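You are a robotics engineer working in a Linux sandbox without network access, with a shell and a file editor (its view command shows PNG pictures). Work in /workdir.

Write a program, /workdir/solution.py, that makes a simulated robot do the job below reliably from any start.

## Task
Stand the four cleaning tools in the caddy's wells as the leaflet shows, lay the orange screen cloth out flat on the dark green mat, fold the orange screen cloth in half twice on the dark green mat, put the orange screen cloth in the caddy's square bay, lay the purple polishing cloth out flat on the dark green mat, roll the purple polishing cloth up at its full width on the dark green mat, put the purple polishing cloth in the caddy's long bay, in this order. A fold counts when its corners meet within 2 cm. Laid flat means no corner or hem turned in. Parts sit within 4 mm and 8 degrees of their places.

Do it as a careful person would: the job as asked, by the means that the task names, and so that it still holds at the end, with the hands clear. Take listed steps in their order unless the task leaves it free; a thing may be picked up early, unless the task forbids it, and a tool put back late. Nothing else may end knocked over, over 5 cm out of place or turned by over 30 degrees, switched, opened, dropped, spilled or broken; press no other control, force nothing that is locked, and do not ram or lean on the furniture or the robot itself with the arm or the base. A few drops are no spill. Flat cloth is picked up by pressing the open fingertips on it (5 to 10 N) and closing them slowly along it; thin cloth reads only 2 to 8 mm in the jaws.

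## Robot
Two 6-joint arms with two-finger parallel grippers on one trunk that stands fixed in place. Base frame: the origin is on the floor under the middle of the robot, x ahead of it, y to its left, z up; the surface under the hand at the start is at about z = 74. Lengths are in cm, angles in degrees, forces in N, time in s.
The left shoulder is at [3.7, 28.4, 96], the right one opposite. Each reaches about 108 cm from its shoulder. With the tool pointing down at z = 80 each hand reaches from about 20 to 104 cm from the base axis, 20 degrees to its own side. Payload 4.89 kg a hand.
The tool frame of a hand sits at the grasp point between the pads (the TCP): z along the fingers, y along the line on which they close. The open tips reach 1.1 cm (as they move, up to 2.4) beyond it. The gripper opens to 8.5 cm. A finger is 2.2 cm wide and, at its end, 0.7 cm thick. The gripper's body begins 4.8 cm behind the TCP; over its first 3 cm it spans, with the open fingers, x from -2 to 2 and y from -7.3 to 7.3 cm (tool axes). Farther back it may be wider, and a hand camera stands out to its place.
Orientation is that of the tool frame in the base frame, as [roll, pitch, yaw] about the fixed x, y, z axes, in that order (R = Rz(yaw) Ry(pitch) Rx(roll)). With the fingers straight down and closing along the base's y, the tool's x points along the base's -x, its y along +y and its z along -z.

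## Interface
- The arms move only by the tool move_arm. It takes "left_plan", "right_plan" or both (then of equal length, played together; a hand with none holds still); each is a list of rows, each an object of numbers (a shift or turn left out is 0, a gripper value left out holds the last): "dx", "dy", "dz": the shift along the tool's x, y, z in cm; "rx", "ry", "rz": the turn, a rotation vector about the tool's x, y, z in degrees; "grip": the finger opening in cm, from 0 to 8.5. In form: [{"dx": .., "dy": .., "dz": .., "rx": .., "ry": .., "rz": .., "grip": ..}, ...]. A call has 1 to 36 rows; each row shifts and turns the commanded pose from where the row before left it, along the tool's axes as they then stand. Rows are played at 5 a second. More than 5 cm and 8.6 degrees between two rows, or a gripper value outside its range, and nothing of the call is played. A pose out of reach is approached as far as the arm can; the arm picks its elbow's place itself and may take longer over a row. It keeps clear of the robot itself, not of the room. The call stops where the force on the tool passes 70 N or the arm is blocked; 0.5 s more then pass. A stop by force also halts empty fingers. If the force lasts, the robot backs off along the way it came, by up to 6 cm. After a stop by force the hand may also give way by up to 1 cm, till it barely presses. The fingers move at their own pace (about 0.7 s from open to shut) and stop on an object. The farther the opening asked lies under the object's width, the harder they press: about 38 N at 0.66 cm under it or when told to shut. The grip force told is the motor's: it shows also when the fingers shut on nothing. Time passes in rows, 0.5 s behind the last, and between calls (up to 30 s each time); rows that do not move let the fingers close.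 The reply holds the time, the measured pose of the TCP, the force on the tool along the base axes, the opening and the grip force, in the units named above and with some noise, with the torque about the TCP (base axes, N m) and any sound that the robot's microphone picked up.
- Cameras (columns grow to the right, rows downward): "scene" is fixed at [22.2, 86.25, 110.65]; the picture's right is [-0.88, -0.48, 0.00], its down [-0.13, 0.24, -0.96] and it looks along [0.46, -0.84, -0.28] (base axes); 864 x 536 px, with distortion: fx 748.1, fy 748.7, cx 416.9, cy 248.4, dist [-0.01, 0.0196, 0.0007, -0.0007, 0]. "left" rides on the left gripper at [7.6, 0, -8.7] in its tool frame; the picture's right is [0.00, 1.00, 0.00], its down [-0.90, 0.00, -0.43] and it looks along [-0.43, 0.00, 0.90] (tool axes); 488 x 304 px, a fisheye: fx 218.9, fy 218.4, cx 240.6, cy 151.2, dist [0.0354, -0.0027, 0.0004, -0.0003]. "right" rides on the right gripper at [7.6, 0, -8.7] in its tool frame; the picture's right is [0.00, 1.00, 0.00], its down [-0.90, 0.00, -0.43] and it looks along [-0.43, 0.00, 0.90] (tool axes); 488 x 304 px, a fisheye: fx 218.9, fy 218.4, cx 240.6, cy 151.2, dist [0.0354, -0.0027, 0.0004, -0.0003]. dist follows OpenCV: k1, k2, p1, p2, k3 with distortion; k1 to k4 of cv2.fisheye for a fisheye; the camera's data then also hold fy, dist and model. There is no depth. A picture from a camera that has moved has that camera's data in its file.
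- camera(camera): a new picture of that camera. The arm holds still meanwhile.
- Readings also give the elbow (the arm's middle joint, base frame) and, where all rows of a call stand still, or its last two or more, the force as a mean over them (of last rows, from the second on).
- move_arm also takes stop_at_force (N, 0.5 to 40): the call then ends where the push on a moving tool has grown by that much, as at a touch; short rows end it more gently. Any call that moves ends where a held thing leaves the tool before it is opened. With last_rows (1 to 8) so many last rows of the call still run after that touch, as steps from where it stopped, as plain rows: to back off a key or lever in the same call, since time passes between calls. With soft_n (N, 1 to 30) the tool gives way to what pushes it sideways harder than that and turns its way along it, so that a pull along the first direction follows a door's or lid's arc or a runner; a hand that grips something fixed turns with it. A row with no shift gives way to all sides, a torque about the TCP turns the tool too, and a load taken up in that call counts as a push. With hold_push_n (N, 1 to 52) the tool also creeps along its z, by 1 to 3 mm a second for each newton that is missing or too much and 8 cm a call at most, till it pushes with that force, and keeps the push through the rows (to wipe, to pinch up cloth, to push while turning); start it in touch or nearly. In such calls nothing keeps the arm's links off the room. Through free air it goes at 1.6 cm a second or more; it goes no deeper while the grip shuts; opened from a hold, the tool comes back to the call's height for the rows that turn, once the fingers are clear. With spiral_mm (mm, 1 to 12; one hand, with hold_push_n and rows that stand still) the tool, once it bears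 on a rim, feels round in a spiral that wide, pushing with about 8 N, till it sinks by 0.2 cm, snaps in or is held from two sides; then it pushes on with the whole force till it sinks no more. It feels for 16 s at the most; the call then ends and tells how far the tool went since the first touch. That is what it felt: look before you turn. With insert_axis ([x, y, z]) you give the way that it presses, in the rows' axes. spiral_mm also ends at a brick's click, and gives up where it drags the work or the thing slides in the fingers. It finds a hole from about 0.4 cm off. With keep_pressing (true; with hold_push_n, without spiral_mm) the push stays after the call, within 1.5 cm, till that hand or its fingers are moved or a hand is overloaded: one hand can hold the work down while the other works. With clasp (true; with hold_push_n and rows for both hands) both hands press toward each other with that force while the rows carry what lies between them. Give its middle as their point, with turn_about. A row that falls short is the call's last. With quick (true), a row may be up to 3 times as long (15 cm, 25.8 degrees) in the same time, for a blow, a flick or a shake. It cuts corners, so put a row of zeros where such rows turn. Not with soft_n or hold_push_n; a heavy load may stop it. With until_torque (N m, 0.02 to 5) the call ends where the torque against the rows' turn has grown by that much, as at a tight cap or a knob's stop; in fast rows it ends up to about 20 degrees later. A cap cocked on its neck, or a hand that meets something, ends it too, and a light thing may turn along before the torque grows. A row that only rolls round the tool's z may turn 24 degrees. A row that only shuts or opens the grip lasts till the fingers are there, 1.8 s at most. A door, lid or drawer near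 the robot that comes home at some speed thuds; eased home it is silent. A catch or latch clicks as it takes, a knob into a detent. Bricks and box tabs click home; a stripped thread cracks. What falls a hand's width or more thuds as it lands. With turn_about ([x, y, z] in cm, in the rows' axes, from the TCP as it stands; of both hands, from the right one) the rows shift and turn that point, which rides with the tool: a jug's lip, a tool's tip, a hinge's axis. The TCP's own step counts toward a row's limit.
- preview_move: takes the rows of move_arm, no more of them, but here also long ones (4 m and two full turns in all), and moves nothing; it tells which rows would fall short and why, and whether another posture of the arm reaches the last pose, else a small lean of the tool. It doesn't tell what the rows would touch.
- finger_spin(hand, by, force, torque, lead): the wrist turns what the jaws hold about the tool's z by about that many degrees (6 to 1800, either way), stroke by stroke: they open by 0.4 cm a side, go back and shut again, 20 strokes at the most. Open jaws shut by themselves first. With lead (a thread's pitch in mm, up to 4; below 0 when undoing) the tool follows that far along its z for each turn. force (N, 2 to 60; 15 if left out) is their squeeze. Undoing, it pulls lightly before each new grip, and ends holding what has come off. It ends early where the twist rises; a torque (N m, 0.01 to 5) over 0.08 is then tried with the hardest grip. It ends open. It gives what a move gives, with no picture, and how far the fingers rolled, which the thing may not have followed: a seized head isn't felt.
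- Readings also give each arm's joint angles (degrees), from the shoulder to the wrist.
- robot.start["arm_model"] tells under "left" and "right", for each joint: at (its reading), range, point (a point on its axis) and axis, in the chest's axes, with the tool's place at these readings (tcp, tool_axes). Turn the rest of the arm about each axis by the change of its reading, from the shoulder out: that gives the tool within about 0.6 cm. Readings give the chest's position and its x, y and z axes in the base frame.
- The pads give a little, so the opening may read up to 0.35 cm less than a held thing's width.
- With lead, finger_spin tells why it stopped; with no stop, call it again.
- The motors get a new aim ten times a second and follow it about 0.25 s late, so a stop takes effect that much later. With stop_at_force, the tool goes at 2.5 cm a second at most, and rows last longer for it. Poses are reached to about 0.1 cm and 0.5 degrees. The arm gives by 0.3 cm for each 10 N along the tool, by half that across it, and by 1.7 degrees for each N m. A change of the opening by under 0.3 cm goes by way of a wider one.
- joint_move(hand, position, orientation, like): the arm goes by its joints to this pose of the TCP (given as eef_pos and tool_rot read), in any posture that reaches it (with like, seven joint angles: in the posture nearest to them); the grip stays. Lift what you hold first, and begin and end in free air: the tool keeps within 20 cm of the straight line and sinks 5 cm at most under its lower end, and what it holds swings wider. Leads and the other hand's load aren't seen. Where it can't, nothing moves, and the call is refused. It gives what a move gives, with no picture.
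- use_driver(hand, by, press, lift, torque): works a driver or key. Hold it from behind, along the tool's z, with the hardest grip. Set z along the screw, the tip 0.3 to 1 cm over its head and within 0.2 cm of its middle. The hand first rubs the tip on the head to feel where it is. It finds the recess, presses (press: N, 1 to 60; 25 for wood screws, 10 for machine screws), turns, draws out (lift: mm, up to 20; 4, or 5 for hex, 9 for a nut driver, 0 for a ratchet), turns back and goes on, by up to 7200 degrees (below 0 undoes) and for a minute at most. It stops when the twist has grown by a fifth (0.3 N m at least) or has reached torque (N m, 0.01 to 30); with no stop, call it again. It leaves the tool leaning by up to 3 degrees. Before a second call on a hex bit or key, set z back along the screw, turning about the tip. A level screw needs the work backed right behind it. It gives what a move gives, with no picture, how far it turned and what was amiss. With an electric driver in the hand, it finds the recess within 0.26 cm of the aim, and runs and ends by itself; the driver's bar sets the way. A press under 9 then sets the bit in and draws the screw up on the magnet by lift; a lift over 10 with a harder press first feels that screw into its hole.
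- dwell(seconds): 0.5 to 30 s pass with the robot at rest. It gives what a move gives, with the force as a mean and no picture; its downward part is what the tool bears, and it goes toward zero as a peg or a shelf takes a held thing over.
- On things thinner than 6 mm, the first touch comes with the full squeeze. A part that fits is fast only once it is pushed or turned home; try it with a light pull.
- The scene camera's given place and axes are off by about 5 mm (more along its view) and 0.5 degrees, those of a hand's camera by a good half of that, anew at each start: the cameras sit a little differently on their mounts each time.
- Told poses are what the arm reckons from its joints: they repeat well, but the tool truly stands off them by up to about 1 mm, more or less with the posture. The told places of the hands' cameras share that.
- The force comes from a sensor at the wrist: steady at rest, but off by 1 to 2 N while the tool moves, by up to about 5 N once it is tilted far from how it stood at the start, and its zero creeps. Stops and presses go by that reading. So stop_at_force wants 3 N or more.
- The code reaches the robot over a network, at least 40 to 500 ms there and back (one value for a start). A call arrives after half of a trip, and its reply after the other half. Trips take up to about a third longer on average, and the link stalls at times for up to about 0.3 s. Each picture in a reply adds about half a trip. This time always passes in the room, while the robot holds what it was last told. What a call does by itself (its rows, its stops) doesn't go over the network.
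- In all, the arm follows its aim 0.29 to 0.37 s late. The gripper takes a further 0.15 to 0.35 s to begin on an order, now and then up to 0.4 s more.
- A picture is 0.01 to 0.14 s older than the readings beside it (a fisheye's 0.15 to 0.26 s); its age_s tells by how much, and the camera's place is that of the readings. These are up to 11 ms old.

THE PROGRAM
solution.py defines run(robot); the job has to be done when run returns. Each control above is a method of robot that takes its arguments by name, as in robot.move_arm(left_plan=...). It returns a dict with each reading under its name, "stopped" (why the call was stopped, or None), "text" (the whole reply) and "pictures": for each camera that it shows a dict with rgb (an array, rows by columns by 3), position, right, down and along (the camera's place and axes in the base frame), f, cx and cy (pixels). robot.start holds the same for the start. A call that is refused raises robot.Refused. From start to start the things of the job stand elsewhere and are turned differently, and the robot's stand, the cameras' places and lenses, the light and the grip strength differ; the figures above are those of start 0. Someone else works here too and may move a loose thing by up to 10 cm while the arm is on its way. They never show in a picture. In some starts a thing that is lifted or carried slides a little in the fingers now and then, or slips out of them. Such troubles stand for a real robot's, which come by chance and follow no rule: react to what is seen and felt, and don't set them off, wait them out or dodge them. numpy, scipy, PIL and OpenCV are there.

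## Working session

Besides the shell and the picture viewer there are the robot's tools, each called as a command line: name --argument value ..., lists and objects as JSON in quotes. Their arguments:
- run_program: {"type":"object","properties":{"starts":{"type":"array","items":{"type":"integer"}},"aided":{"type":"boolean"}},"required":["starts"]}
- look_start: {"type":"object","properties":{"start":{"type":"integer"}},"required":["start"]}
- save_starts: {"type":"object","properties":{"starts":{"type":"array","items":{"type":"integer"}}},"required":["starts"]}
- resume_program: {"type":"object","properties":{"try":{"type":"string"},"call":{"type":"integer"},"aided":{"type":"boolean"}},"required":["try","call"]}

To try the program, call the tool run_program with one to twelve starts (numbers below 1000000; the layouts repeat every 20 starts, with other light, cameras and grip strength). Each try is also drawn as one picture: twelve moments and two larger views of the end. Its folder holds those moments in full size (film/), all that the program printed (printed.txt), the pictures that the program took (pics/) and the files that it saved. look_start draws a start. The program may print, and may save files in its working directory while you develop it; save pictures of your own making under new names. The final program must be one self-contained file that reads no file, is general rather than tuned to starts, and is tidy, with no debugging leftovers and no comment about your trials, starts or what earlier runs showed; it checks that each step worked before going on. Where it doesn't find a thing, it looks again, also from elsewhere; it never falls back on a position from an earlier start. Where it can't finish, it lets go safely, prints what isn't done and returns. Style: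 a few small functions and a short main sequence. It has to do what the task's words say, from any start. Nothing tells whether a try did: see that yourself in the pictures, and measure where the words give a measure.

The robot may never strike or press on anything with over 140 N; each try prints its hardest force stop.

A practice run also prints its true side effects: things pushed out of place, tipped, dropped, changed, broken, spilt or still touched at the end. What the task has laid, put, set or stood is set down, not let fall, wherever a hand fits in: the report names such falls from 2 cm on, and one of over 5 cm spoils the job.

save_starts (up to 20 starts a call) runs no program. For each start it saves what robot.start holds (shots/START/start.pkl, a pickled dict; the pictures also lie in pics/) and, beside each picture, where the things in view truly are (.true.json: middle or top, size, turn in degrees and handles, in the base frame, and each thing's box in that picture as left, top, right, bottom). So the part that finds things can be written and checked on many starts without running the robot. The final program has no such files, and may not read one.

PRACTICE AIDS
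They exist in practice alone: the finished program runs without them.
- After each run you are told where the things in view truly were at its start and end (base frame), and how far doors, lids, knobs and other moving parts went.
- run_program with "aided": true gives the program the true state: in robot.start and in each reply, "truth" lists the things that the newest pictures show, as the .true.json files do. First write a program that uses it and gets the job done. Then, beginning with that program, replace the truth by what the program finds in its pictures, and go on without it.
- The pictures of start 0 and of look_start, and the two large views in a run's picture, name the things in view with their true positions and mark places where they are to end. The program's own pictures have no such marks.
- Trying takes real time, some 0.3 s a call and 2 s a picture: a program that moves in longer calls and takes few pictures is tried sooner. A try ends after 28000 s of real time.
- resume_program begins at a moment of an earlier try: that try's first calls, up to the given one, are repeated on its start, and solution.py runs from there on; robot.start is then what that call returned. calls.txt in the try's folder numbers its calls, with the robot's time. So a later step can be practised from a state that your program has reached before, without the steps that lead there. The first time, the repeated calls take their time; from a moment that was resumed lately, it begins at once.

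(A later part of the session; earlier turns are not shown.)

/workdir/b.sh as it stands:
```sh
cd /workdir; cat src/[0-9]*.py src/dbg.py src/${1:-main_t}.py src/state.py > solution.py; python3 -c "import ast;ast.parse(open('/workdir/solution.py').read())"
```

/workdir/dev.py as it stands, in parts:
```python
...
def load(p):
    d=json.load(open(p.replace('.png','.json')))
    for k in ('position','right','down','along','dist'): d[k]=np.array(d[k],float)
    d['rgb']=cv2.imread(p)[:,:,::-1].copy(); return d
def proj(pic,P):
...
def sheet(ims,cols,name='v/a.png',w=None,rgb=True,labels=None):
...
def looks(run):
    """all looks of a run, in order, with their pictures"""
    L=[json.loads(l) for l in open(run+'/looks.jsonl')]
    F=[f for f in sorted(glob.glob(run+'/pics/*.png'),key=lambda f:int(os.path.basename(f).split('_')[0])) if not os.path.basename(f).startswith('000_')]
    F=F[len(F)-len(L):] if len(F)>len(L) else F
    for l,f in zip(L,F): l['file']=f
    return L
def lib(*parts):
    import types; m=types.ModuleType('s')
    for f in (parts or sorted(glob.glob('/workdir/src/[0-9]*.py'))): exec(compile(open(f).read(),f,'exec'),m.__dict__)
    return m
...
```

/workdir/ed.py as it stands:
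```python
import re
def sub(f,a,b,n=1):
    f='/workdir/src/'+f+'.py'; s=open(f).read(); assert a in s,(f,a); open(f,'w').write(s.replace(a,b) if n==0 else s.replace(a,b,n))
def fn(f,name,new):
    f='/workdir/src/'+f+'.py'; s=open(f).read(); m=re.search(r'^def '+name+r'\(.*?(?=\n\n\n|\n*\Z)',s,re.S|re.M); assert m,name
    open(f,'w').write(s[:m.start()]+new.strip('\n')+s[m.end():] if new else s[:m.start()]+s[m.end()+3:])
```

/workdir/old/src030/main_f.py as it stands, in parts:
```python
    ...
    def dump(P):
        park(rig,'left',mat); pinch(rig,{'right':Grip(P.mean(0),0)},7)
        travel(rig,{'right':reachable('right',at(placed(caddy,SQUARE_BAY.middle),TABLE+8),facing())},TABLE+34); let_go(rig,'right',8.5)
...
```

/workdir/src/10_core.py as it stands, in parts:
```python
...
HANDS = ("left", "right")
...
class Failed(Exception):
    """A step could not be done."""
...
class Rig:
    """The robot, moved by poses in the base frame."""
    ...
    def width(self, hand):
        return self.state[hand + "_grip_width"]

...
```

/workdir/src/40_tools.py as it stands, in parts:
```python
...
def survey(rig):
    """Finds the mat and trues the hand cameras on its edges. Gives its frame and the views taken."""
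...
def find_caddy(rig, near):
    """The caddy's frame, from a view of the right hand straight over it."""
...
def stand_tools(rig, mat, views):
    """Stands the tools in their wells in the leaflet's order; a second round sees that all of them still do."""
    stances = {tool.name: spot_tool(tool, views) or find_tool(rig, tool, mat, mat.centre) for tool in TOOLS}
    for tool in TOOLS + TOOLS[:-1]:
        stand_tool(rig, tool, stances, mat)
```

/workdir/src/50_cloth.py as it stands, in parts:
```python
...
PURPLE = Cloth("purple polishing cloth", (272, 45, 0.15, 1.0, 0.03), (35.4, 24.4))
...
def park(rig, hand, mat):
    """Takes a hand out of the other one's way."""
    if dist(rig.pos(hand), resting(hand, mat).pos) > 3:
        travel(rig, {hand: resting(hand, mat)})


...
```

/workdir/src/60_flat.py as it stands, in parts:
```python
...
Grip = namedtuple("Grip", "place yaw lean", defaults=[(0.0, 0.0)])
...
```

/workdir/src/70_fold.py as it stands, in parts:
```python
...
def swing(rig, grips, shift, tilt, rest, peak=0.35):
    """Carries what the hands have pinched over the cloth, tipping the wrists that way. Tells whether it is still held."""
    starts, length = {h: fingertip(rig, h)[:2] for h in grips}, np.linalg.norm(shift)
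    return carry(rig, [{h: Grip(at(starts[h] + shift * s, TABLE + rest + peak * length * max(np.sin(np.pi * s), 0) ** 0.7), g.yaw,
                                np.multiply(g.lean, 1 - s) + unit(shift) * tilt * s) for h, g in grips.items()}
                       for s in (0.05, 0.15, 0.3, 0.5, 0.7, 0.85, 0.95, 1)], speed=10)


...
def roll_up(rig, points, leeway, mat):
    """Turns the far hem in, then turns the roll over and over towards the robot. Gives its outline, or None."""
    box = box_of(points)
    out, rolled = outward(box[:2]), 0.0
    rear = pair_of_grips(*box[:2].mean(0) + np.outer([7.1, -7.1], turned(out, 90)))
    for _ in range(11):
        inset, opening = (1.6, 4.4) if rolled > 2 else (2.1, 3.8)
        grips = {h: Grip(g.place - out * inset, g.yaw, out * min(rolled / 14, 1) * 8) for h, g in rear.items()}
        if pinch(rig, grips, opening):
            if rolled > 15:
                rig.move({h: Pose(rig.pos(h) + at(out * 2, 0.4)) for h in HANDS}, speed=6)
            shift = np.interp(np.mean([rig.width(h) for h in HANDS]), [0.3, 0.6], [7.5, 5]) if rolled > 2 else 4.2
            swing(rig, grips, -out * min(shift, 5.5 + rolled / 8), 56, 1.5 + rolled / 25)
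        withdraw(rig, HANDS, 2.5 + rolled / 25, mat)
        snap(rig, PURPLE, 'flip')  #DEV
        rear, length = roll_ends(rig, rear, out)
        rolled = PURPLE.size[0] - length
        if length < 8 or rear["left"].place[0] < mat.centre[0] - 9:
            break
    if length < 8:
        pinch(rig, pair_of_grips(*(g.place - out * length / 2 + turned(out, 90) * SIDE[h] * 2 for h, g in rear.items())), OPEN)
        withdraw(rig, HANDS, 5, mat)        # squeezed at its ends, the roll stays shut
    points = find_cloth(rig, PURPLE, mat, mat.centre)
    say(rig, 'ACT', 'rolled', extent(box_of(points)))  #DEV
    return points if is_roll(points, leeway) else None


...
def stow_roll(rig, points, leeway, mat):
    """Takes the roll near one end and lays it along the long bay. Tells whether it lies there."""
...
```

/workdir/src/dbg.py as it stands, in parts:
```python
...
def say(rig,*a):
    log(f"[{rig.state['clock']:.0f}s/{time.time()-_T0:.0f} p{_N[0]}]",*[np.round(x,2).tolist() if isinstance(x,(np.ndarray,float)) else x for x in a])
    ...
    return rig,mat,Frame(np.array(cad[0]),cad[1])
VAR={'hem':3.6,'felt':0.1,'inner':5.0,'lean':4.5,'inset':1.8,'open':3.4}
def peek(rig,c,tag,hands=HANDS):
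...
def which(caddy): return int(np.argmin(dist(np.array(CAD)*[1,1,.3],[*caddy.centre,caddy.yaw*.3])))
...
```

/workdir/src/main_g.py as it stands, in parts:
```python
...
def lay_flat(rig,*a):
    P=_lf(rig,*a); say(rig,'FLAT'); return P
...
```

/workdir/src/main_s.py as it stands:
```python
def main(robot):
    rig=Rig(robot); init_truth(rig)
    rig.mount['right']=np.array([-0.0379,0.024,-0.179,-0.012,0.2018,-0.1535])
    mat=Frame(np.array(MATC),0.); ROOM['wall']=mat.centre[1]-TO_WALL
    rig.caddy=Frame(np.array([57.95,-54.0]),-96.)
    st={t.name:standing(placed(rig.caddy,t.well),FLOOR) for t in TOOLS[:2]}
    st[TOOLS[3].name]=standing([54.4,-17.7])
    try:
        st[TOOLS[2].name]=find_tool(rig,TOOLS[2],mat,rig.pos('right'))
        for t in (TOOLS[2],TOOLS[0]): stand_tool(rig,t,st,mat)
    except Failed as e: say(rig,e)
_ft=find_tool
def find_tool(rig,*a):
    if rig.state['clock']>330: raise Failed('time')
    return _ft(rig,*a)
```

View /workdir/v/a.png

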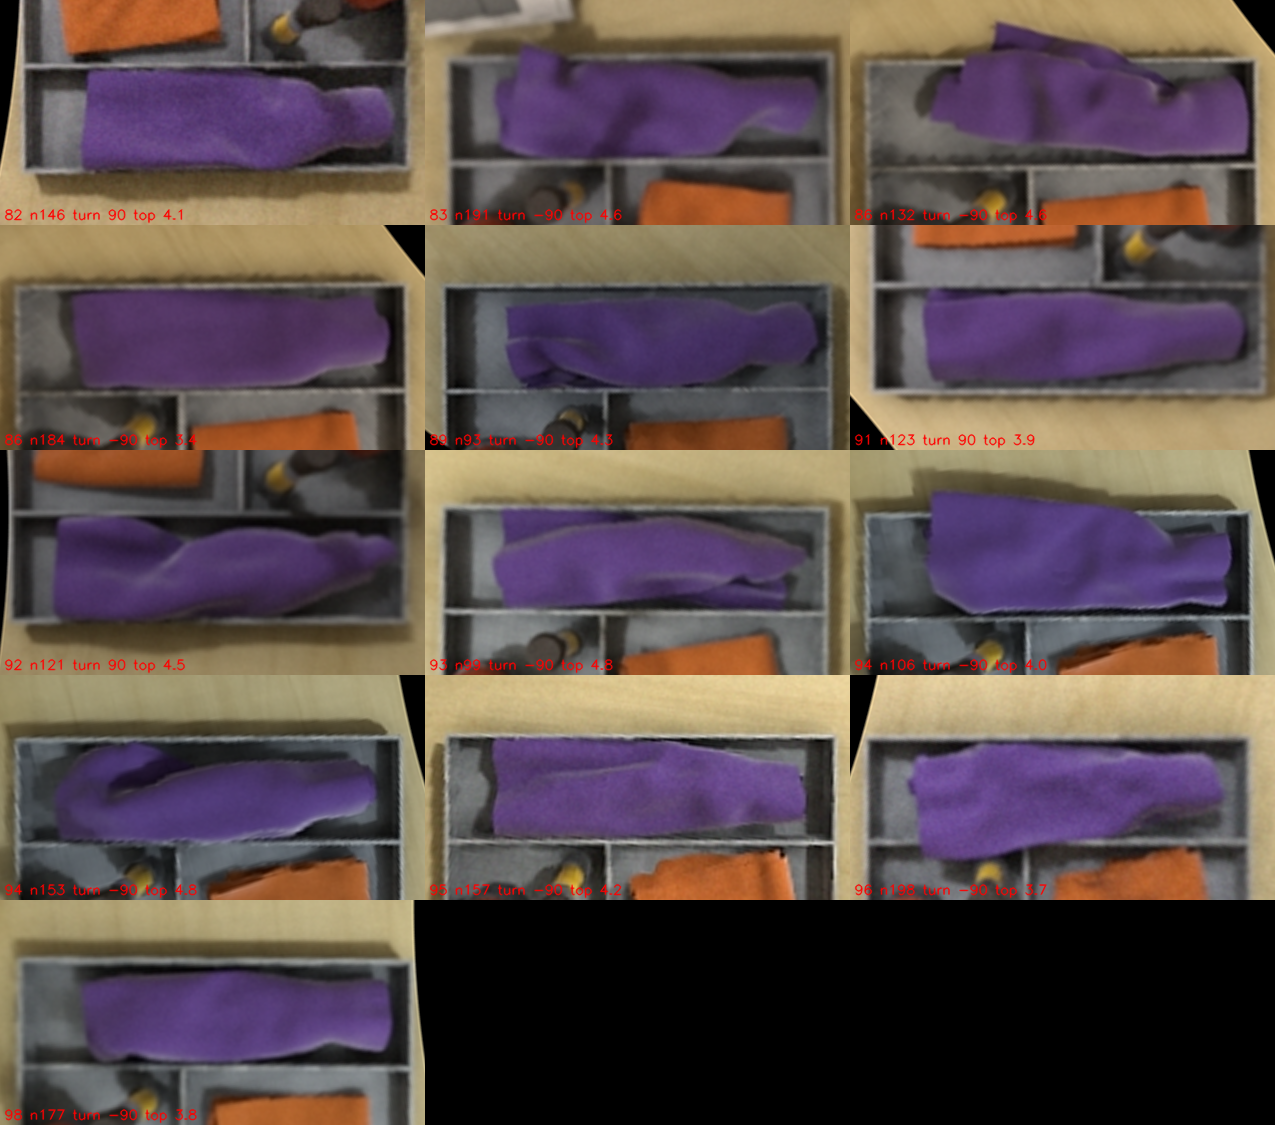

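```bash
cd /workdir && cat > rs.py <<'E'
from dev import *
import sys
S=lib()
ims=[];lab=[]
for a in sys.argv[2:]:
    d=f'runs/{sys.argv[1]}_start{a}'
    L=[l for l in looks(d) if l['hand']=='scene' and 'roll_up' in l['by']][:8]
    row=[]
    for l in L:
        t={t['name']:t for t in l['truth']}.get(S.PURPLE.name)
        C=np.array(t['corners']); left=C[np.argsort(-C[:,1])[:2]]; p=left[np.argmax(left[:,0])]; y=left[:,1].mean()-0.3
        X,Z=np.meshgrid(np.arange(p[0]+2.5,p[0]-10,-0.08),np.arange(82.5,72.5,-0.08))
        pic=load(l['file']); uv=proj(pic,np.stack([X,0*X+y,Z],-1)).astype(np.float32)
        im=cv2.remap(pic['rgb'],uv[...,0],uv[...,1],cv2.INTER_CUBIC); im=(255*np.clip(im/170.,0,1)**0.8).astype(np.uint8)
        row.append(im); lab.append(f"{a} {t['top_z']-74:.1f} L{np.ptp(C[:,0]):.0f}")
    while len(row)<8: row.append(row[0]*0); lab.append('')
    ims+=row
sheet(ims,8,labels=lab)
E
python3 rs.py 061 82 86 89 91 93 95 98
```

```text
(no output)
```

View /workdir/v/a.png

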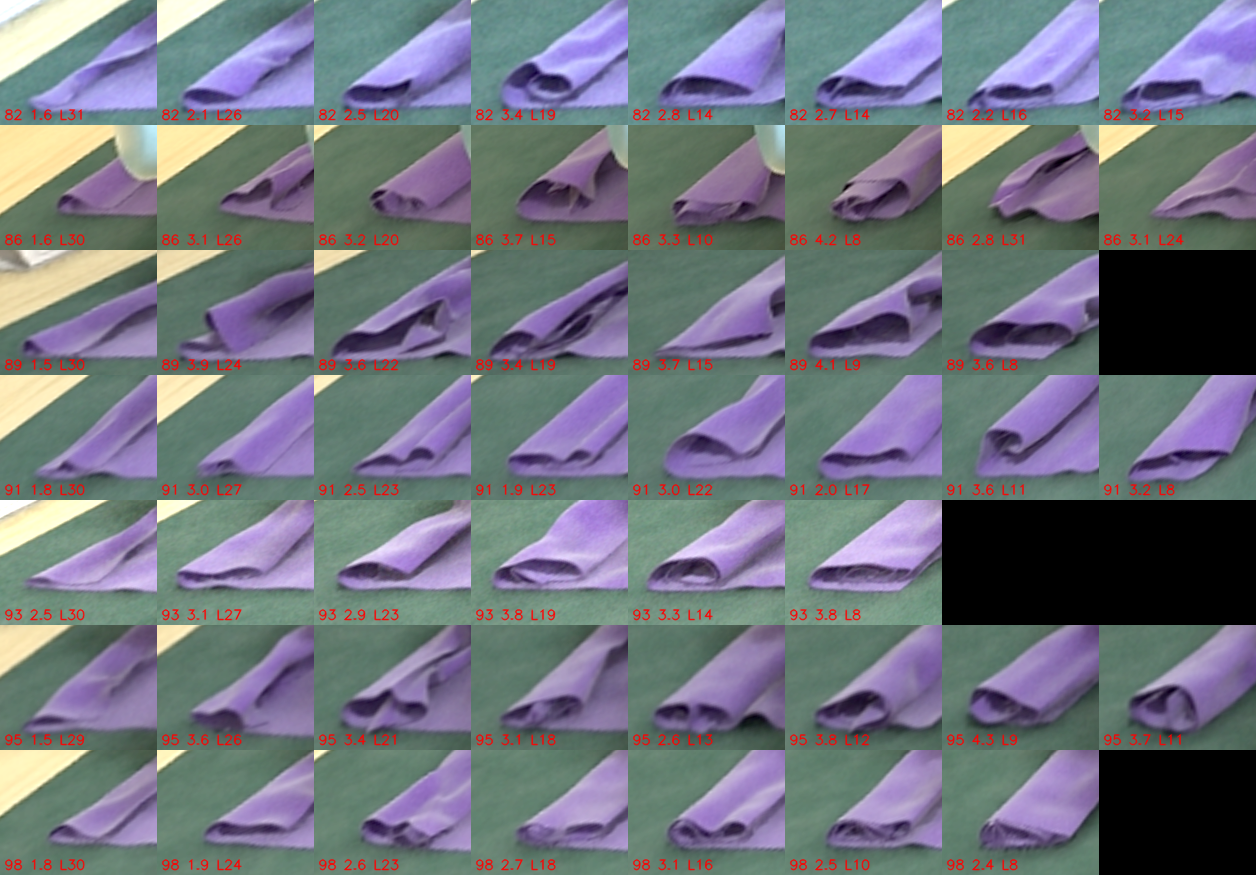

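```bash
cd /workdir && python3 - <<'E'
from ed import *
sub('70_fold','''    for _ in range(11):
        inset, opening = (1.6, 4.4) if rolled > 2 else (2.1, 3.8)
        grips = {h: Grip(g.place - out * inset, g.yaw, out * min(rolled / 14, 1) * 8) for h, g in rear.items()}
''','''    for _ in range(14):
        bite = np.interp(rolled, [0, 28], [VAR['bite'], 3.8])            # how much of the roll the fingers take
        opening, rest = max(bite + 0.6 * (rolled > 2), 3.1), 1 + rolled / 25
        inset = bite - opening / 2
        grips = {h: Grip(g.place - out * inset, g.yaw, out * min(rolled / 14, 1) * 8) for h, g in rear.items()}
''')
sub('70_fold','''            shift = np.interp(np.mean([rig.width(h) for h in HANDS]), [0.3, 0.6], [7.5, 5]) if rolled > 2 else 4.2
            swing(rig, grips, -out * min(shift, 5.5 + rolled / 8), 56, 1.5 + rolled / 25)
''','''            slack = np.interp(np.mean([rig.width(h) for h in HANDS]), [0.3, 0.6], [min(0.8 + rolled / 10, 2.5), 0.6])
            swing(rig, grips, -out * (bite + rest + slack - inset), 56, rest)
''')
s=open('src/main_s.py').read().replace('MATC','[54.9,-8.0]').replace('def main(robot):','def trial(robot):').replace("_ft=find_tool\ndef find_tool(rig,*a):\n    if rig.state['clock']>330: raise Failed('time')","_ft=find_tool\ndef find_tool(rig,*a):\n    if rig.state['clock']>300: raise Failed('time')")
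s+='''PATIENCE=640
def main(robot):
    if robot.start['clock']>1: return trial(robot)
    rig=Rig(robot)
    try:
        mat,views=survey(rig); park(rig,'left',mat); rig.caddy=find_caddy(rig,mat.centre+[3,-47]); stand_tools(rig,mat,views)
        k=which(rig.caddy); VAR['bite']=3.0 if k in (2,6,12,16,0,5) else 2.4; say(rig,'TOOLS',k,VAR['bite'])
        pickle.dump((rig.mount,tuple(mat),tuple(rig.caddy)),open('state.pkl','wb'))
        P=lay_flat(rig,PURPLE,mat,mat.centre+[16,32]); say(rig,'FLAT')
        P=roll_up(rig,P,1,mat)
        if P is not None and rig.state['clock']<900:
            park(rig,'left',mat); rig.caddy=find_caddy(rig,rig.caddy.centre); say(rig,'STOWED',stow_roll(rig,P,0,mat))
    except Failed as e: say(rig,e)
'''
open('src/main_s.py','w').write(s)
E
sed -i "s/VAR={'hem':3.6,/VAR={'bite':3.0,'hem':3.6,/" src/dbg.py; sh b.sh main_s; python3 t1.py 2>&1 | cut -c1-200 | tail -4
```

```text
bay [85.33, 45.35] | reach 0.3 t 89
reach 0.3 t 98
reach 0.3 t 105
rolled [35.79, 24.67] | reach 5.5 t 233
```

resume_program --try "061_start99" --call 90 --aided true

```text
start 99: the program ran to its end; ended at 262 s after 83 calls; force stops 0; side effects: none; picture: runs/062_start99/film.png
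truly, at the start (base frame, cm): cleaning caddy middle [57.8, -54.0, 75.7], turned -96.0 degrees; swab tube middle [48.2, -25.7, 78.2], turned 35.0 degrees; screen cleaner bottle middle [58.2, -27.6, 80.2], turned 84.0 degrees; keyboard brush middle [44.9, -32.9, 80.0], turned -93.0 degrees; air blower middle [54.3, -17.7, 80.3], turned -113.0 degrees; orange screen cloth middle [48.7, 27.4, 76.0], its own corners [[51.9, 27.5, 74.1], [54.2, 19.0, 74.1], [50.0, 17.3, 75.0], [39.0, 34.9, 74.1]], 30% lying open; dark green mat top [54.8, -8.0, 74.0], turned -90.0 degrees; caddy's square bay top [51.9, -49.1, 74.4], turned -96.0 degrees; purple polishing cloth middle [71.9, 22.6, 75.7], its own corners [[66.6, 19.9, 74.1], [73.9, 11.3, 74.2], [80.5, 17.0, 74.1], [79.6, 31.5, 74.1]], 34% lying open; caddy's long bay top [56.8, -62.7, 74.4], turned -96.0 degrees; leaflet middle [86.5, -19.0, 87.3], turned -89.0 degrees
truly, at the end (base frame, cm): cleaning caddy middle [57.8, -54.0, 75.7], turned -96.0 degrees; swab tube middle [63.9, -48.4, 78.6], turned 25.0 degrees; screen cleaner bottle middle [71.2, -45.3, 80.6], turned 83.0 degrees; keyboard brush middle [63.0, -56.6, 80.4], turned 24.0 degrees; air blower middle [54.3, -17.7, 80.3], turned -113.0 degrees; orange screen cloth middle [48.7, 27.4, 76.0], its own corners [[51.9, 27.5, 74.1], [54.2, 19.0, 74.1], [50.0, 17.3, 75.0], [39.0, 34.9, 74.1]], 30% lying open; dark green mat top [54.8, -8.0, 74.0], turned -90.0 degrees; caddy's square bay top [51.9, -49.1, 74.4], turned -96.0 degrees; purple polishing cloth middle [71.9, 22.6, 75.7], its own corners [[66.6, 19.9, 74.1], [73.9, 11.3, 74.2], [80.5, 17.0, 74.1], [79.6, 31.5, 74.1]], 34% lying open; caddy's long bay top [56.8, -62.6, 74.4], turned -96.0 degrees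; leaflet middle [86.5, -19.0, 87.3], turned -89.0 degrees
```

run_program --starts '[82,83,86,89,92,95,96,98,80,84,85,87]' --aided true

```text
start 82: the program ran to its end; ended at 883 s after 392 calls; force stops 0; side effects: none; picture: runs/063_start82/film.png
truly, at the start (base frame, cm): cleaning caddy middle [73.5, -53.9, 75.7], turned -83.0 degrees; swab tube middle [74.9, -35.2, 78.2], turned 59.0 degrees; screen cleaner bottle middle [56.1, -11.0, 80.2], turned 67.0 degrees; keyboard brush middle [62.3, -25.3, 80.0], turned -96.0 degrees; air blower middle [75.1, -11.6, 80.3], turned 6.0 degrees; orange screen cloth middle [60.1, 30.3, 75.9], its own corners [[62.0, 32.5, 74.1], [66.4, 24.0, 74.1], [60.7, 19.6, 78.1], [50.6, 35.0, 74.1]], 31% lying open; dark green mat top [69.8, -3.0, 74.0], turned -90.0 degrees; caddy's square bay top [66.7, -50.6, 74.4], turned -83.0 degrees; purple polishing cloth middle [82.9, 28.0, 75.7], its own corners [[78.0, 26.1, 74.1], [80.6, 16.6, 74.1], [89.4, 21.3, 75.1], [85.7, 34.3, 74.1]], 32% lying open; caddy's long bay top [74.6, -62.6, 74.4], turned -83.0 degrees
truly, at the end (base frame, cm): cleaning caddy middle [73.5, -53.9, 75.7], turned -83.0 degrees; swab tube middle [78.0, -47.1, 78.6], turned 59.0 degrees; screen cleaner bottle middle [84.6, -42.3, 80.6], turned 67.0 degrees; keyboard brush middle [79.1, -55.2, 80.4], turned -95.0 degrees; air blower middle [85.0, -50.4, 80.7], turned 36.0 degrees; orange screen cloth middle [60.0, 30.4, 75.7], its own corners [[62.0, 32.5, 74.1], [66.3, 24.5, 74.1], [61.9, 19.0, 76.3], [50.6, 35.0, 74.1]], 31% lying open; dark green mat top [69.8, -3.0, 74.0], turned -90.0 degrees; caddy's square bay top [66.7, -50.6, 74.4], turned -83.0 degrees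; purple polishing cloth middle [75.6, -61.9, 76.1], its own corners [[63.4, -64.3, 76.5], [84.0, -62.8, 77.0], [86.9, -62.7, 75.1], [68.5, -60.9, 76.7]], 22% lying open; caddy's long bay top [74.6, -62.6, 74.4], turned -83.0 degrees

start 83: the program ran to its end; ended at 768 s after 390 calls; force stops 0; side effects: none; picture: runs/063_start83/film.png
truly, at the start (base frame, cm): cleaning caddy middle [65.0, -50.5, 75.7], turned -11.0 degrees; swab tube middle [56.2, -8.7, 78.2], turned -101.0 degrees; screen cleaner bottle middle [44.2, -15.2, 80.2], turned -6.0 degrees; keyboard brush middle [63.8, -26.7, 80.0], turned -86.0 degrees; air blower middle [60.2, -18.9, 80.3], turned -165.0 degrees; orange screen cloth middle [53.6, 33.8, 76.2], its own corners [[56.2, 34.4, 74.1], [57.6, 26.8, 74.1], [57.4, 25.1, 74.1], [46.6, 41.1, 74.1]], 20% lying open; dark green mat top [59.8, -3.0, 74.0], turned -90.0 degrees; caddy's square bay top [59.7, -56.0, 74.4], turned -11.0 degrees; purple polishing cloth middle [81.8, 25.9, 75.8], its own corners [[75.7, 25.4, 74.1], [76.1, 15.3, 74.1], [85.3, 16.9, 74.1], [88.4, 30.3, 74.5]], 34% lying open; caddy's long bay top [73.6, -52.1, 74.4], turned -11.0 degrees; leaflet middle [93.7, -28.0, 87.3], turned -95.0 degrees
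truly, at the end (base frame, cm): cleaning caddy middle [65.0, -50.5, 75.7], turned -11.0 degrees; swab tube middle [59.9, -44.0, 78.6], turned -101.0 degrees; screen cleaner bottle middle [57.5, -36.4, 80.6], turned -16.0 degrees; keyboard brush middle [67.9, -45.5, 80.4], turned -86.0 degrees; air blower middle [65.2, -38.4, 80.7], turned 173.0 degrees; orange screen cloth middle [53.4, 34.1, 76.0], its own corners [[56.2, 34.4, 74.1], [57.5, 27.1, 74.1], [57.5, 25.7, 74.1], [46.6, 41.3, 74.1]], 20% lying open; dark green mat top [59.8, -3.0, 74.0], turned -90.0 degrees; caddy's square bay top [59.7, -56.0, 74.4], turned -11.0 degrees; purple polishing cloth middle [74.6, -53.4, 75.9], its own corners [[69.8, -64.2, 74.5], [76.4, -42.6, 74.5], [77.3, -41.0, 76.3], [73.2, -62.7, 75.7]], 22% lying open; caddy's long bay top [73.6, -52.1, 74.4], turned -11.0 degrees; leaflet middle [93.7, -28.0, 87.3], turned -95.0 degrees

start 86: the program ran to its end; ended at 654 s after 290 calls; force stops 0; side effects: none; picture: runs/063_start86/film.png
truly, at the start (base frame, cm): cleaning caddy middle [56.6, -46.6, 75.7], turned -126.0 degrees; swab tube middle [46.9, -5.4, 78.2], turned 106.0 degrees; screen cleaner bottle middle [63.6, -13.6, 80.2], turned 27.0 degrees; keyboard brush middle [43.9, -21.9, 80.0], turned -63.0 degrees; air blower middle [64.3, 8.2, 80.3], turned -87.0 degrees; orange screen cloth middle [45.6, 26.4, 76.1], its own corners [[48.2, 26.7, 74.1], [45.8, 18.7, 74.1], [48.2, 16.8, 74.1], [39.9, 35.7, 74.1]], 23% lying open; dark green mat top [54.8, 2.0, 74.0], turned -90.0 degrees; caddy's square bay top [53.9, -39.5, 74.4], turned -126.0 degrees; purple polishing cloth middle [68.0, 31.7, 75.9], its own corners [[63.9, 30.1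, 74.1], [67.4, 20.6, 74.3], [73.2, 26.0, 76.0], [68.1, 41.2, 76.5]], 28% lying open; caddy's long bay top [51.5, -53.7, 74.4], turned -126.0 degrees; leaflet middle [90.3, -26.1, 87.3], turned -87.0 degrees
truly, at the end (base frame, cm): cleaning caddy middle [56.6, -46.6, 75.7], turned -126.0 degrees; swab tube middle [64.6, -44.8, 78.6], turned 106.0 degrees; screen cleaner bottle middle [72.6, -45.8, 80.6], turned 26.0 degrees; keyboard brush middle [59.8, -51.4, 80.4], turned -63.0 degrees; air blower middle [67.3, -51.9, 80.7], turned -97.0 degrees; orange screen cloth middle [45.2, 27.1, 75.8], its own corners [[48.0, 27.2, 74.1], [45.6, 19.0, 74.1], [47.9, 17.3, 74.1], [40.0, 36.0, 74.1]], 22% lying open; dark green mat top [54.8, 2.0, 74.0], turned -90.0 degrees; caddy's square bay top [53.9, -39.5, 74.4], turned -126.0 degrees; purple polishing cloth middle [54.7, 0.9, 74.5], its own corners [[38.9, 12.9, 74.1], [40.2, -10.3, 74.3], [72.2, -11.2, 74.9], [66.7, 11.4, 74.1]], 80% lying open; caddy's long bay top [51.5, -53.7, 74.4], turned -126.0 degrees

start 89: the program ran to its end; ended at 684 s after 269 calls; force stops 0; side effects: none; picture: runs/063_start89/film.png
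truly, at the start (base frame, cm): cleaning caddy middle [72.6, -38.5, 75.7], turned 42.0 degrees; swab tube middle [73.7, 8.4, 78.2], turned -65.0 degrees; screen cleaner bottle middle [87.1, -6.2, 80.2], turned -12.0 degrees; keyboard brush middle [66.5, -14.4, 80.0], turned -122.0 degrees; air blower middle [92.3, -12.8, 80.3], turned -95.0 degrees; orange screen cloth middle [62.6, 47.3, 76.0], its own corners [[64.3, 49.6, 74.1], [68.8, 41.8, 74.1], [69.0, 38.3, 76.2], [52.9, 51.4, 74.1]], 27% lying open; dark green mat top [69.8, 12.0, 74.0], turned -90.0 degrees; caddy's square bay top [73.7, -46.1, 74.4], turned 42.0 degrees; purple polishing cloth middle [86.8, 42.4, 75.7], its own corners [[81.3, 42.2, 74.1], [84.4, 32.5, 74.1], [90.2, 34.7, 75.4], [93.2, 49.5, 74.1]], 29% lying open; caddy's long bay top [79.1, -32.6, 74.4], turned 42.0 degrees
truly, at the end (base frame, cm): cleaning caddy middle [72.6, -38.5, 75.7], turned 42.0 degrees; swab tube middle [64.4, -38.6, 78.6], turned -65.0 degrees; screen cleaner bottle middle [56.8, -36.0, 80.6], turned -12.0 degrees; keyboard brush middle [70.3, -33.2, 80.4], turned -122.0 degrees; air blower middle [63.0, -31.1, 80.7], turned -104.0 degrees; orange screen cloth middle [62.5, 48.5, 75.5], its own corners [[64.2, 50.1, 74.1], [69.2, 42.6, 74.1], [69.9, 40.6, 75.5], [52.9, 51.4, 74.2]], 27% lying open; dark green mat top [69.8, 12.0, 74.0], turned -90.0 degrees; purple polishing cloth middle [68.0, 8.7, 74.5], its own corners [[81.8, 19.1, 74.1], [86.4, -1.4, 74.8], [54.2, -3.6, 74.2], [51.9, 16.2, 74.1]], 76% lying open; caddy's long bay top [79.1, -32.6, 74.4], turned 42.0 degrees

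start 92: the program ran to its end; ended at 652 s after 283 calls; force stops 0; side effects: none; picture: runs/063_start92/film.png
truly, at the start (base frame, cm): cleaning caddy middle [73.7, -50.7, 75.7], turned -88.0 degrees; swab tube middle [69.5, -10.3, 78.2], turned -5.0 degrees; screen cleaner bottle middle [77.1, -12.3, 80.2], turned 83.0 degrees; keyboard brush middle [69.8, -25.5, 80.0], turned -61.0 degrees; air blower middle [80.7, 1.3, 80.3], turned 143.0 degrees; orange screen cloth middle [64.7, 32.8, 76.2], its own corners [[66.5, 32.8, 74.3], [66.6, 24.1, 74.1], [63.5, 24.5, 74.1], [57.5, 40.6, 74.1]], 22% lying open; dark green mat top [69.8, -3.0, 74.0], turned -90.0 degrees; caddy's square bay top [67.1, -46.7, 74.4], turned -88.0 degrees; purple polishing cloth middle [88.7, 28.8, 75.6], its own corners [[83.5, 25.5, 74.1], [87.3, 16.3, 74.2], [93.5, 22.4, 75.5], [92.9, 33.8, 74.1]], 33% lying open; caddy's long bay top [74.0, -59.4, 74.4], turned -88.0 degrees
truly, at the end (base frame, cm): cleaning caddy middle [73.7, -50.7, 75.7], turned -88.0 degrees; swab tube middle [78.8, -44.3, 78.6], turned -4.0 degrees; screen cleaner bottle middle [85.7, -40.3, 80.6], turned 83.0 degrees; keyboard brush middle [79.1, -52.4, 80.4], turned -61.0 degrees; air blower middle [85.3, -48.3, 80.7], turned 174.0 degrees; orange screen cloth middle [64.6, 33.8, 75.5], its own corners [[66.4, 33.2, 74.1], [65.8, 24.7, 74.1], [60.6, 25.3, 74.1], [58.3, 42.3, 74.1]], 22% lying open; dark green mat top [69.8, -3.0, 74.0], turned -90.0 degrees; caddy's square bay top [67.1, -46.7, 74.4], turned -88.0 degrees; purple polishing cloth middle [71.8, 2.3, 74.3], its own corners [[54.0, 12.2, 74.2], [55.8, -11.9, 74.2], [91.0, -7.0, 74.1], [82.8, 15.4, 74.1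]], 94% lying open; caddy's long bay top [74.0, -59.4, 74.4], turned -88.0 degrees; leaflet middle [103.6, -22.2, 87.3], turned -95.0 degrees

start 95: the program ran to its end; ended at 908 s after 399 calls; force stops 0; side effects: none; picture: runs/063_start95/film.png
truly, at the start (base frame, cm): cleaning caddy middle [67.0, -50.6, 75.7], turned -172.0 degrees; swab tube middle [62.5, -15.5, 78.2], turned -136.0 degrees; screen cleaner bottle middle [84.8, -18.5, 80.2], turned -155.0 degrees; keyboard brush middle [68.2, -24.7, 80.0], turned -87.0 degrees; air blower middle [60.3, -8.5, 80.3], turned -67.0 degrees; orange screen cloth middle [57.6, 31.8, 76.0], its own corners [[59.6, 32.2, 74.3], [59.6, 24.3, 74.1], [61.9, 22.5, 77.4], [49.8, 39.8, 74.1]], 24% lying open; dark green mat top [64.8, -3.0, 74.0], turned -90.0 degrees; caddy's square bay top [70.4, -43.7, 74.4], turned -172.0 degrees; purple polishing cloth middle [78.8, 24.2, 76.0], its own corners [[74.2, 22.5, 74.1], [79.5, 13.8, 74.1], [85.6, 19.6, 76.0], [76.3, 22.6, 77.8]], 24% lying open; caddy's long bay top [58.4, -51.8, 74.4], turned -172.0 degrees
truly, at the end (base frame, cm): cleaning caddy middle [67.0, -50.6, 75.7], turned -172.0 degrees; swab tube middle [73.8, -55.1, 78.6], turned -117.0 degrees; screen cleaner bottle middle [78.6, -61.6, 80.6], turned -151.0 degrees; keyboard brush middle [65.8, -56.1, 80.4], turned -87.0 degrees; air blower middle [70.5, -62.1, 80.7], turned -67.0 degrees; orange screen cloth middle [57.8, 32.6, 75.5], its own corners [[59.5, 32.5, 74.1], [60.1, 24.9, 74.1], [63.1, 23.3, 75.9], [49.8, 39.8, 74.2]], 24% lying open; dark green mat top [64.8, -3.0, 74.0], turned -90.0 degrees; caddy's square bay top [70.4, -43.7, 74.4], turned -172.0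 degrees; purple polishing cloth middle [62.0, -1.1, 75.3], its own corners [[57.7, -13.5, 74.4], [57.9, 9.8, 74.7], [59.9, 9.6, 77.1], [62.2, -8.5, 74.5]], 21% lying open; caddy's long bay top [58.4, -51.8, 74.4], turned -172.0 degrees

start 96: the program ran to its end; ended at 787 s after 367 calls; force stops 0; side effects: none; picture: runs/063_start96/film.png
truly, at the start (base frame, cm): cleaning caddy middle [59.9, -47.3, 75.7], turned 106.0 degrees; swab tube middle [42.9, -24.0, 78.2], turned -36.0 degrees; screen cleaner bottle middle [64.7, -21.9, 80.2], turned -175.0 degrees; keyboard brush middle [49.5, -24.3, 80.0], turned -102.0 degrees; air blower middle [72.2, -22.7, 80.3], turned 90.0 degrees; orange screen cloth middle [49.4, 30.2, 76.3], its own corners [[51.5, 30.8, 74.1], [50.7, 21.9, 74.1], [47.9, 22.5, 75.2], [41.5, 37.9, 74.1]], 17% lying open; dark green mat top [54.8, -3.0, 74.0], turned -90.0 degrees; caddy's square bay top [67.2, -49.6, 74.4], turned 106.0 degrees; purple polishing cloth middle [71.6, 26.2, 75.6], its own corners [[66.6, 24.6, 74.1], [70.5, 14.9, 74.1], [77.2, 20.0, 74.9], [73.9, 38.7, 74.1]], 33% lying open; caddy's long bay top [57.4, -39.0, 74.4], turned 106.0 degrees; leaflet middle [90.3, -23.9, 87.3], turned -90.0 degrees
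truly, at the end (base frame, cm): cleaning caddy middle [60.1, -47.1, 75.7], turned 106.0 degrees; swab tube middle [56.7, -54.6, 78.6], turned -36.0 degrees; screen cleaner bottle middle [50.9, -60.2, 80.6], turned -170.0 degrees; keyboard brush middle [54.3, -46.6, 80.4], turned -102.0 degrees; air blower middle [49.4, -52.3, 80.7], turned 130.0 degrees; orange screen cloth middle [48.4, 31.7, 75.4], its own corners [[51.2, 30.7, 74.1], [47.5, 22.3, 74.1], [44.7, 24.4, 74.7], [41.8, 41.4, 74.5]], 20% lying open; dark green mat top [54.8, -3.0, 74.0], turned -90.0 degrees; caddy's square bay top [67.5, -49.4, 74.4], turned 106.0 degrees; purple polishing cloth middle [60.0, -38.5, 75.9], its own corners [[71.9, -34.8, 76.6], [52.9, -41.9, 76.4], [48.3, -41.3, 75.0], [67.8, -35.3, 74.5]], 20% lying open; caddy's long bay top [57.8, -38.7, 74.4], turned 106.0 degrees; leaflet middle [90.3, -23.9, 87.3], turned -90.0 degrees

start 98: the program ran to its end; ended at 697 s after 356 calls; force stops 0; side effects: none; picture: runs/063_start98/film.png
truly, at the start (base frame, cm): cleaning caddy middle [72.4, -34.1, 75.7], turned -95.0 degrees; swab tube middle [77.5, -6.0, 78.2], turned -124.0 degrees; screen cleaner bottle middle [65.3, -13.0, 80.2], turned 72.0 degrees; keyboard brush middle [70.7, -16.0, 80.0], turned -90.0 degrees; air blower middle [92.1, -14.9, 80.3], turned 2.0 degrees; orange screen cloth middle [67.4, 43.4, 76.1], its own corners [[70.4, 44.3, 74.1], [72.1, 36.3, 74.1], [69.4, 31.6, 76.4], [56.5, 50.1, 74.2]], 33% lying open; dark green mat top [74.8, 7.0, 74.0], turned -90.0 degrees; caddy's square bay top [66.4, -29.3, 74.4], turned -95.0 degrees; purple polishing cloth middle [90.8, 45.7, 75.9], its own corners [[86.8, 42.5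, 74.1], [91.2, 36.1, 76.7], [98.4, 41.6, 74.1], [89.6, 49.5, 80.1]], 30% lying open; caddy's long bay top [71.6, -42.8, 74.4], turned -95.0 degrees
truly, at the end (base frame, cm): cleaning caddy middle [72.1, -34.6, 75.7], turned -94.0 degrees; swab tube middle [77.9, -28.7, 78.6], turned -122.0 degrees; screen cleaner bottle middle [85.1, -25.3, 80.6], turned 73.0 degrees; keyboard brush middle [77.3, -36.9, 80.4], turned -88.0 degrees; air blower middle [84.0, -33.3, 80.7], turned 14.0 degrees; orange screen cloth middle [67.5, 44.0, 75.7], its own corners [[70.4, 44.4, 74.1], [72.4, 36.9, 74.1], [70.2, 31.9, 75.5], [56.5, 50.1, 74.2]], 33% lying open; dark green mat top [74.8, 7.0, 74.0], turned -90.0 degrees; caddy's square bay top [66.0, -30.0, 74.4], turned -94.0 degrees; purple polishing cloth middle [69.7, -43.7, 76.1], its own corners [[57.4, -41.3, 75.1], [76.8, -47.2, 74.6], [80.8, -41.9, 74.5], [61.1, -42.2, 76.7]], 18% lying open; caddy's long bay top [71.5, -43.3, 74.4], turned -94.0 degrees

start 80: the program ran to its end; ended at 813 s after 349 calls; force stops 0; side effects: none; picture: runs/063_start80/film.png
truly, at the start (base frame, cm): cleaning caddy middle [68.2, -45.0, 75.7], turned 48.0 degrees; swab tube middle [59.6, -15.4, 78.2], turned -163.0 degrees; screen cleaner bottle middle [75.0, 1.6, 80.2], turned -169.0 degrees; keyboard brush middle [66.7, -21.4, 80.0], turned -119.0 degrees; air blower middle [75.6, -7.4, 80.3], turned 142.0 degrees; orange screen cloth middle [55.5, 38.3, 75.9], its own corners [[58.2, 39.1, 74.1], [61.3, 30.7, 74.1], [55.3, 28.0, 77.8], [46.9, 48.0, 74.2]], 31% lying open; dark green mat top [64.8, 2.0, 74.0], turned -90.0 degrees; caddy's square bay top [70.1, -52.5, 74.4], turned 48.0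 degrees; purple polishing cloth middle [86.5, 33.8, 75.8], its own corners [[82.1, 31.4, 74.1], [86.7, 22.9, 74.1], [93.9, 29.3, 74.3], [84.5, 34.3, 78.7]], 28% lying open; caddy's long bay top [74.0, -38.6, 74.4], turned 48.0 degrees; leaflet middle [100.1, -10.9, 87.3], turned -90.0 degrees
truly, at the end (base frame, cm): cleaning caddy middle [68.2, -45.0, 75.7], turned 48.0 degrees; swab tube middle [60.0, -45.9, 78.6], turned -163.0 degrees; screen cleaner bottle middle [52.3, -44.1, 80.6], turned -169.0 degrees; keyboard brush middle [65.4, -39.9, 80.4], turned -118.0 degrees; air blower middle [58.0, -38.7, 80.7], turned 132.0 degrees; orange screen cloth middle [55.3, 38.6, 75.6], its own corners [[58.0, 39.3, 74.1], [60.4, 31.3, 74.1], [56.5, 27.8, 76.5], [46.9, 48.0, 74.2]], 31% lying open; dark green mat top [64.8, 2.0, 74.0], turned -90.0 degrees; caddy's square bay top [70.1, -52.5, 74.4], turned 48.0 degrees; purple polishing cloth middle [75.0, -40.3, 76.2], its own corners [[84.7, -48.5, 77.7], [67.9, -37.1, 75.5], [65.5, -34.6, 74.5], [81.9, -47.6, 75.8]], 18% lying open; caddy's long bay top [74.0, -38.6, 74.4], turned 48.0 degrees; leaflet middle [100.1, -10.9, 87.3], turned -90.0 degrees

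start 84: the program ran to its end; ended at 721 s after 325 calls; force stops 0; side effects: none; picture: runs/063_start84/film.png
truly, at the start (base frame, cm): cleaning caddy middle [78.3, -47.0, 75.7], turned 3.0 degrees; swab tube middle [59.9, -19.0, 78.2], turned -124.0 degrees; screen cleaner bottle middle [65.7, -10.1, 80.2], turned -139.0 degrees; keyboard brush middle [60.9, -28.4, 80.0], turned -51.0 degrees; air blower middle [78.0, -5.3, 80.3], turned -49.0 degrees; orange screen cloth middle [64.0, 30.2, 76.1], its own corners [[66.3, 29.8, 74.1], [65.4, 21.4, 74.1], [64.4, 19.7, 74.1], [57.3, 38.8, 74.1]], 26% lying open; dark green mat top [69.8, -3.0, 74.0], turned -90.0 degrees; caddy's square bay top [74.5, -53.6, 74.4], turned 3.0 degrees; purple polishing cloth middle [85.0, 31.0, 75.8], its own corners [[81.0, 29.3, 74.1], [84.3, 19.6, 74.1], [89.9, 25.6, 76.0], [88.1, 40.0, 74.1]], 29% lying open; caddy's long bay top [87.1, -46.5, 74.4], turned 3.0 degrees
truly, at the end (base frame, cm): cleaning caddy middle [78.2, -46.9, 75.7], turned 3.0 degrees; swab tube middle [71.6, -42.0, 78.6], turned -123.0 degrees; screen cleaner bottle middle [67.5, -35.1, 80.6], turned -137.0 degrees; keyboard brush middle [79.8, -41.4, 80.4], turned -51.0 degrees; air blower middle [75.5, -35.3, 80.7], turned -134.0 degrees; orange screen cloth middle [63.8, 33.4, 75.3], its own corners [[66.1, 30.1, 74.2], [63.9, 24.4, 74.1], [63.1, 23.4, 74.1], [57.0, 40.4, 74.4]], 26% lying open; dark green mat top [69.8, -3.0, 74.0], turned -90.0 degrees; caddy's square bay top [74.3, -53.6, 74.4], turned 3.0 degrees; purple polishing cloth middle [69.7, -0.2, 74.7], its own corners [[58.1, -7.7, 74.8], [73.0, -20.6, 74.1], [56.6, 7.8, 74.9], [76.4, 18.0, 75.8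]], 55% lying open; caddy's long bay top [86.9, -46.5, 74.4], turned 3.0 degrees; leaflet middle [104.6, -20.3, 87.3], turned -87.0 degrees

start 85: the program ran to its end; ended at 746 s after 381 calls; force stops 0; side effects: none; picture: runs/063_start85/film.png
truly, at the start (base frame, cm): cleaning caddy middle [81.5, -47.1, 75.7], turned -174.0 degrees; swab tube middle [74.7, -9.8, 78.2], turned -79.0 degrees; screen cleaner bottle middle [97.3, 1.0, 80.2], turned -20.0 degrees; keyboard brush middle [69.9, -23.9, 80.0], turned -108.0 degrees; air blower middle [88.6, -18.0, 80.3], turned 109.0 degrees; orange screen cloth middle [67.9, 26.1, 76.0], its own corners [[70.0, 27.3, 74.4], [70.0, 18.8, 74.1], [71.7, 15.9, 77.0], [59.0, 32.8, 74.2]], 26% lying open; dark green mat top [74.8, 2.0, 74.0], turned -90.0 degrees; caddy's square bay top [85.0, -40.3, 74.4], turned -174.0 degrees; purple polishing cloth middle [94.8, 34.0, 75.7], its own corners [[88.1, 33.0, 74.1], [90.5, 22.8, 74.1], [98.5, 25.4, 74.9], [96.9, 35.8, 79.7]], 34% lying open; caddy's long bay top [72.8, -48.1, 74.4], turned -174.0 degrees
truly, at the end (base frame, cm): cleaning caddy middle [81.5, -47.1, 75.7], turned -174.0 degrees; swab tube middle [88.4, -51.8, 78.6], turned -79.0 degrees; screen cleaner bottle middle [92.9, -58.2, 80.6], turned -40.0 degrees; keyboard brush middle [80.2, -52.6, 80.4], turned -109.0 degrees; air blower middle [85.0, -58.6, 80.7], turned 108.0 degrees; orange screen cloth middle [66.3, 26.9, 75.3], its own corners [[68.5, 28.2, 74.1], [68.9, 19.0, 74.1], [72.5, 16.7, 75.3], [55.9, 34.1, 74.3]], 28% lying open; dark green mat top [74.8, 2.0, 74.0], turned -90.0 degrees; caddy's square bay top [85.0, -40.3, 74.4], turned -174.0 degrees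; purple polishing cloth middle [84.1, 2.1, 74.8], its own corners [[75.3, 14.6, 74.1], [76.1, -9.9, 74.3], [85.4, -10.8, 74.1], [84.4, 8.6, 75.2]], 39% lying open; caddy's long bay top [72.8, -48.1, 74.4], turned -174.0 degrees

start 87: the program ran to its end; ended at 820 s after 392 calls; force stops 0; side effects: none; picture: runs/063_start87/film.png
truly, at the start (base frame, cm): cleaning caddy middle [61.0, -35.4, 75.7], turned -109.0 degrees; swab tube middle [62.9, 6.6, 78.2], turned 144.0 degrees; screen cleaner bottle middle [41.5, -13.8, 80.2], turned -135.0 degrees; keyboard brush middle [55.9, -8.4, 80.0], turned -77.0 degrees; air blower middle [75.5, 14.3, 80.3], turned -41.0 degrees; orange screen cloth middle [50.4, 41.8, 76.0], its own corners [[53.0, 43.0, 74.1], [54.8, 34.8, 74.1], [51.3, 31.0, 77.7], [42.7, 48.5, 74.1]], 30% lying open; dark green mat top [54.8, 12.0, 74.0], turned -90.0 degrees; caddy's square bay top [56.4, -29.3, 74.4], turned -109.0 degrees; purple polishing cloth middle [74.0, 49.7, 75.8], its own corners [[68.7, 49.0, 74.1], [72.3, 38.8, 74.1], [78.4, 43.1, 74.8], [80.6, 57.9, 74.1]], 29% lying open; caddy's long bay top [58.2, -43.7, 74.4], turned -109.0 degrees; leaflet middle [92.2, -10.0, 87.3], turned -90.0 degrees
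truly, at the end (base frame, cm): cleaning caddy middle [61.0, -35.4, 75.7], turned -109.0 degrees; swab tube middle [68.2, -31.2, 78.6], turned 144.0 degrees; screen cleaner bottle middle [76.0, -29.9, 80.6], turned -135.0 degrees; keyboard brush middle [65.4, -39.0, 80.4], turned -77.0 degrees; air blower middle [72.8, -37.3, 80.7], turned -40.0 degrees; orange screen cloth middle [51.2, 42.4, 75.2], its own corners [[53.0, 43.1, 74.1], [55.0, 34.8, 74.1], [51.6, 30.8, 76.6], [42.8, 49.2, 74.1]], 31% lying open; dark green mat top [54.8, 12.0, 74.0], turned -90.0 degrees; caddy's square bay top [56.4, -29.3, 74.4], turned -109.0 degrees; purple polishing cloth middle [56.6, -43.4, 76.0], its own corners [[44.5, -40.6, 76.7], [67.4, -45.8, 74.9], [68.1, -48.8, 74.5], [46.9, -39.2, 74.6]], 20% lying open; caddy's long bay top [58.2, -43.7, 74.4], turned -109.0 degrees
```

```bash
cd /workdir; ls -d runs/06[23]*
```

```text
runs/062_start99
runs/063_start80
runs/063_start82
runs/063_start83
runs/063_start84
runs/063_start85
runs/063_start86
runs/063_start87
runs/063_start89
runs/063_start92
runs/063_start95
runs/063_start96
runs/063_start98
```

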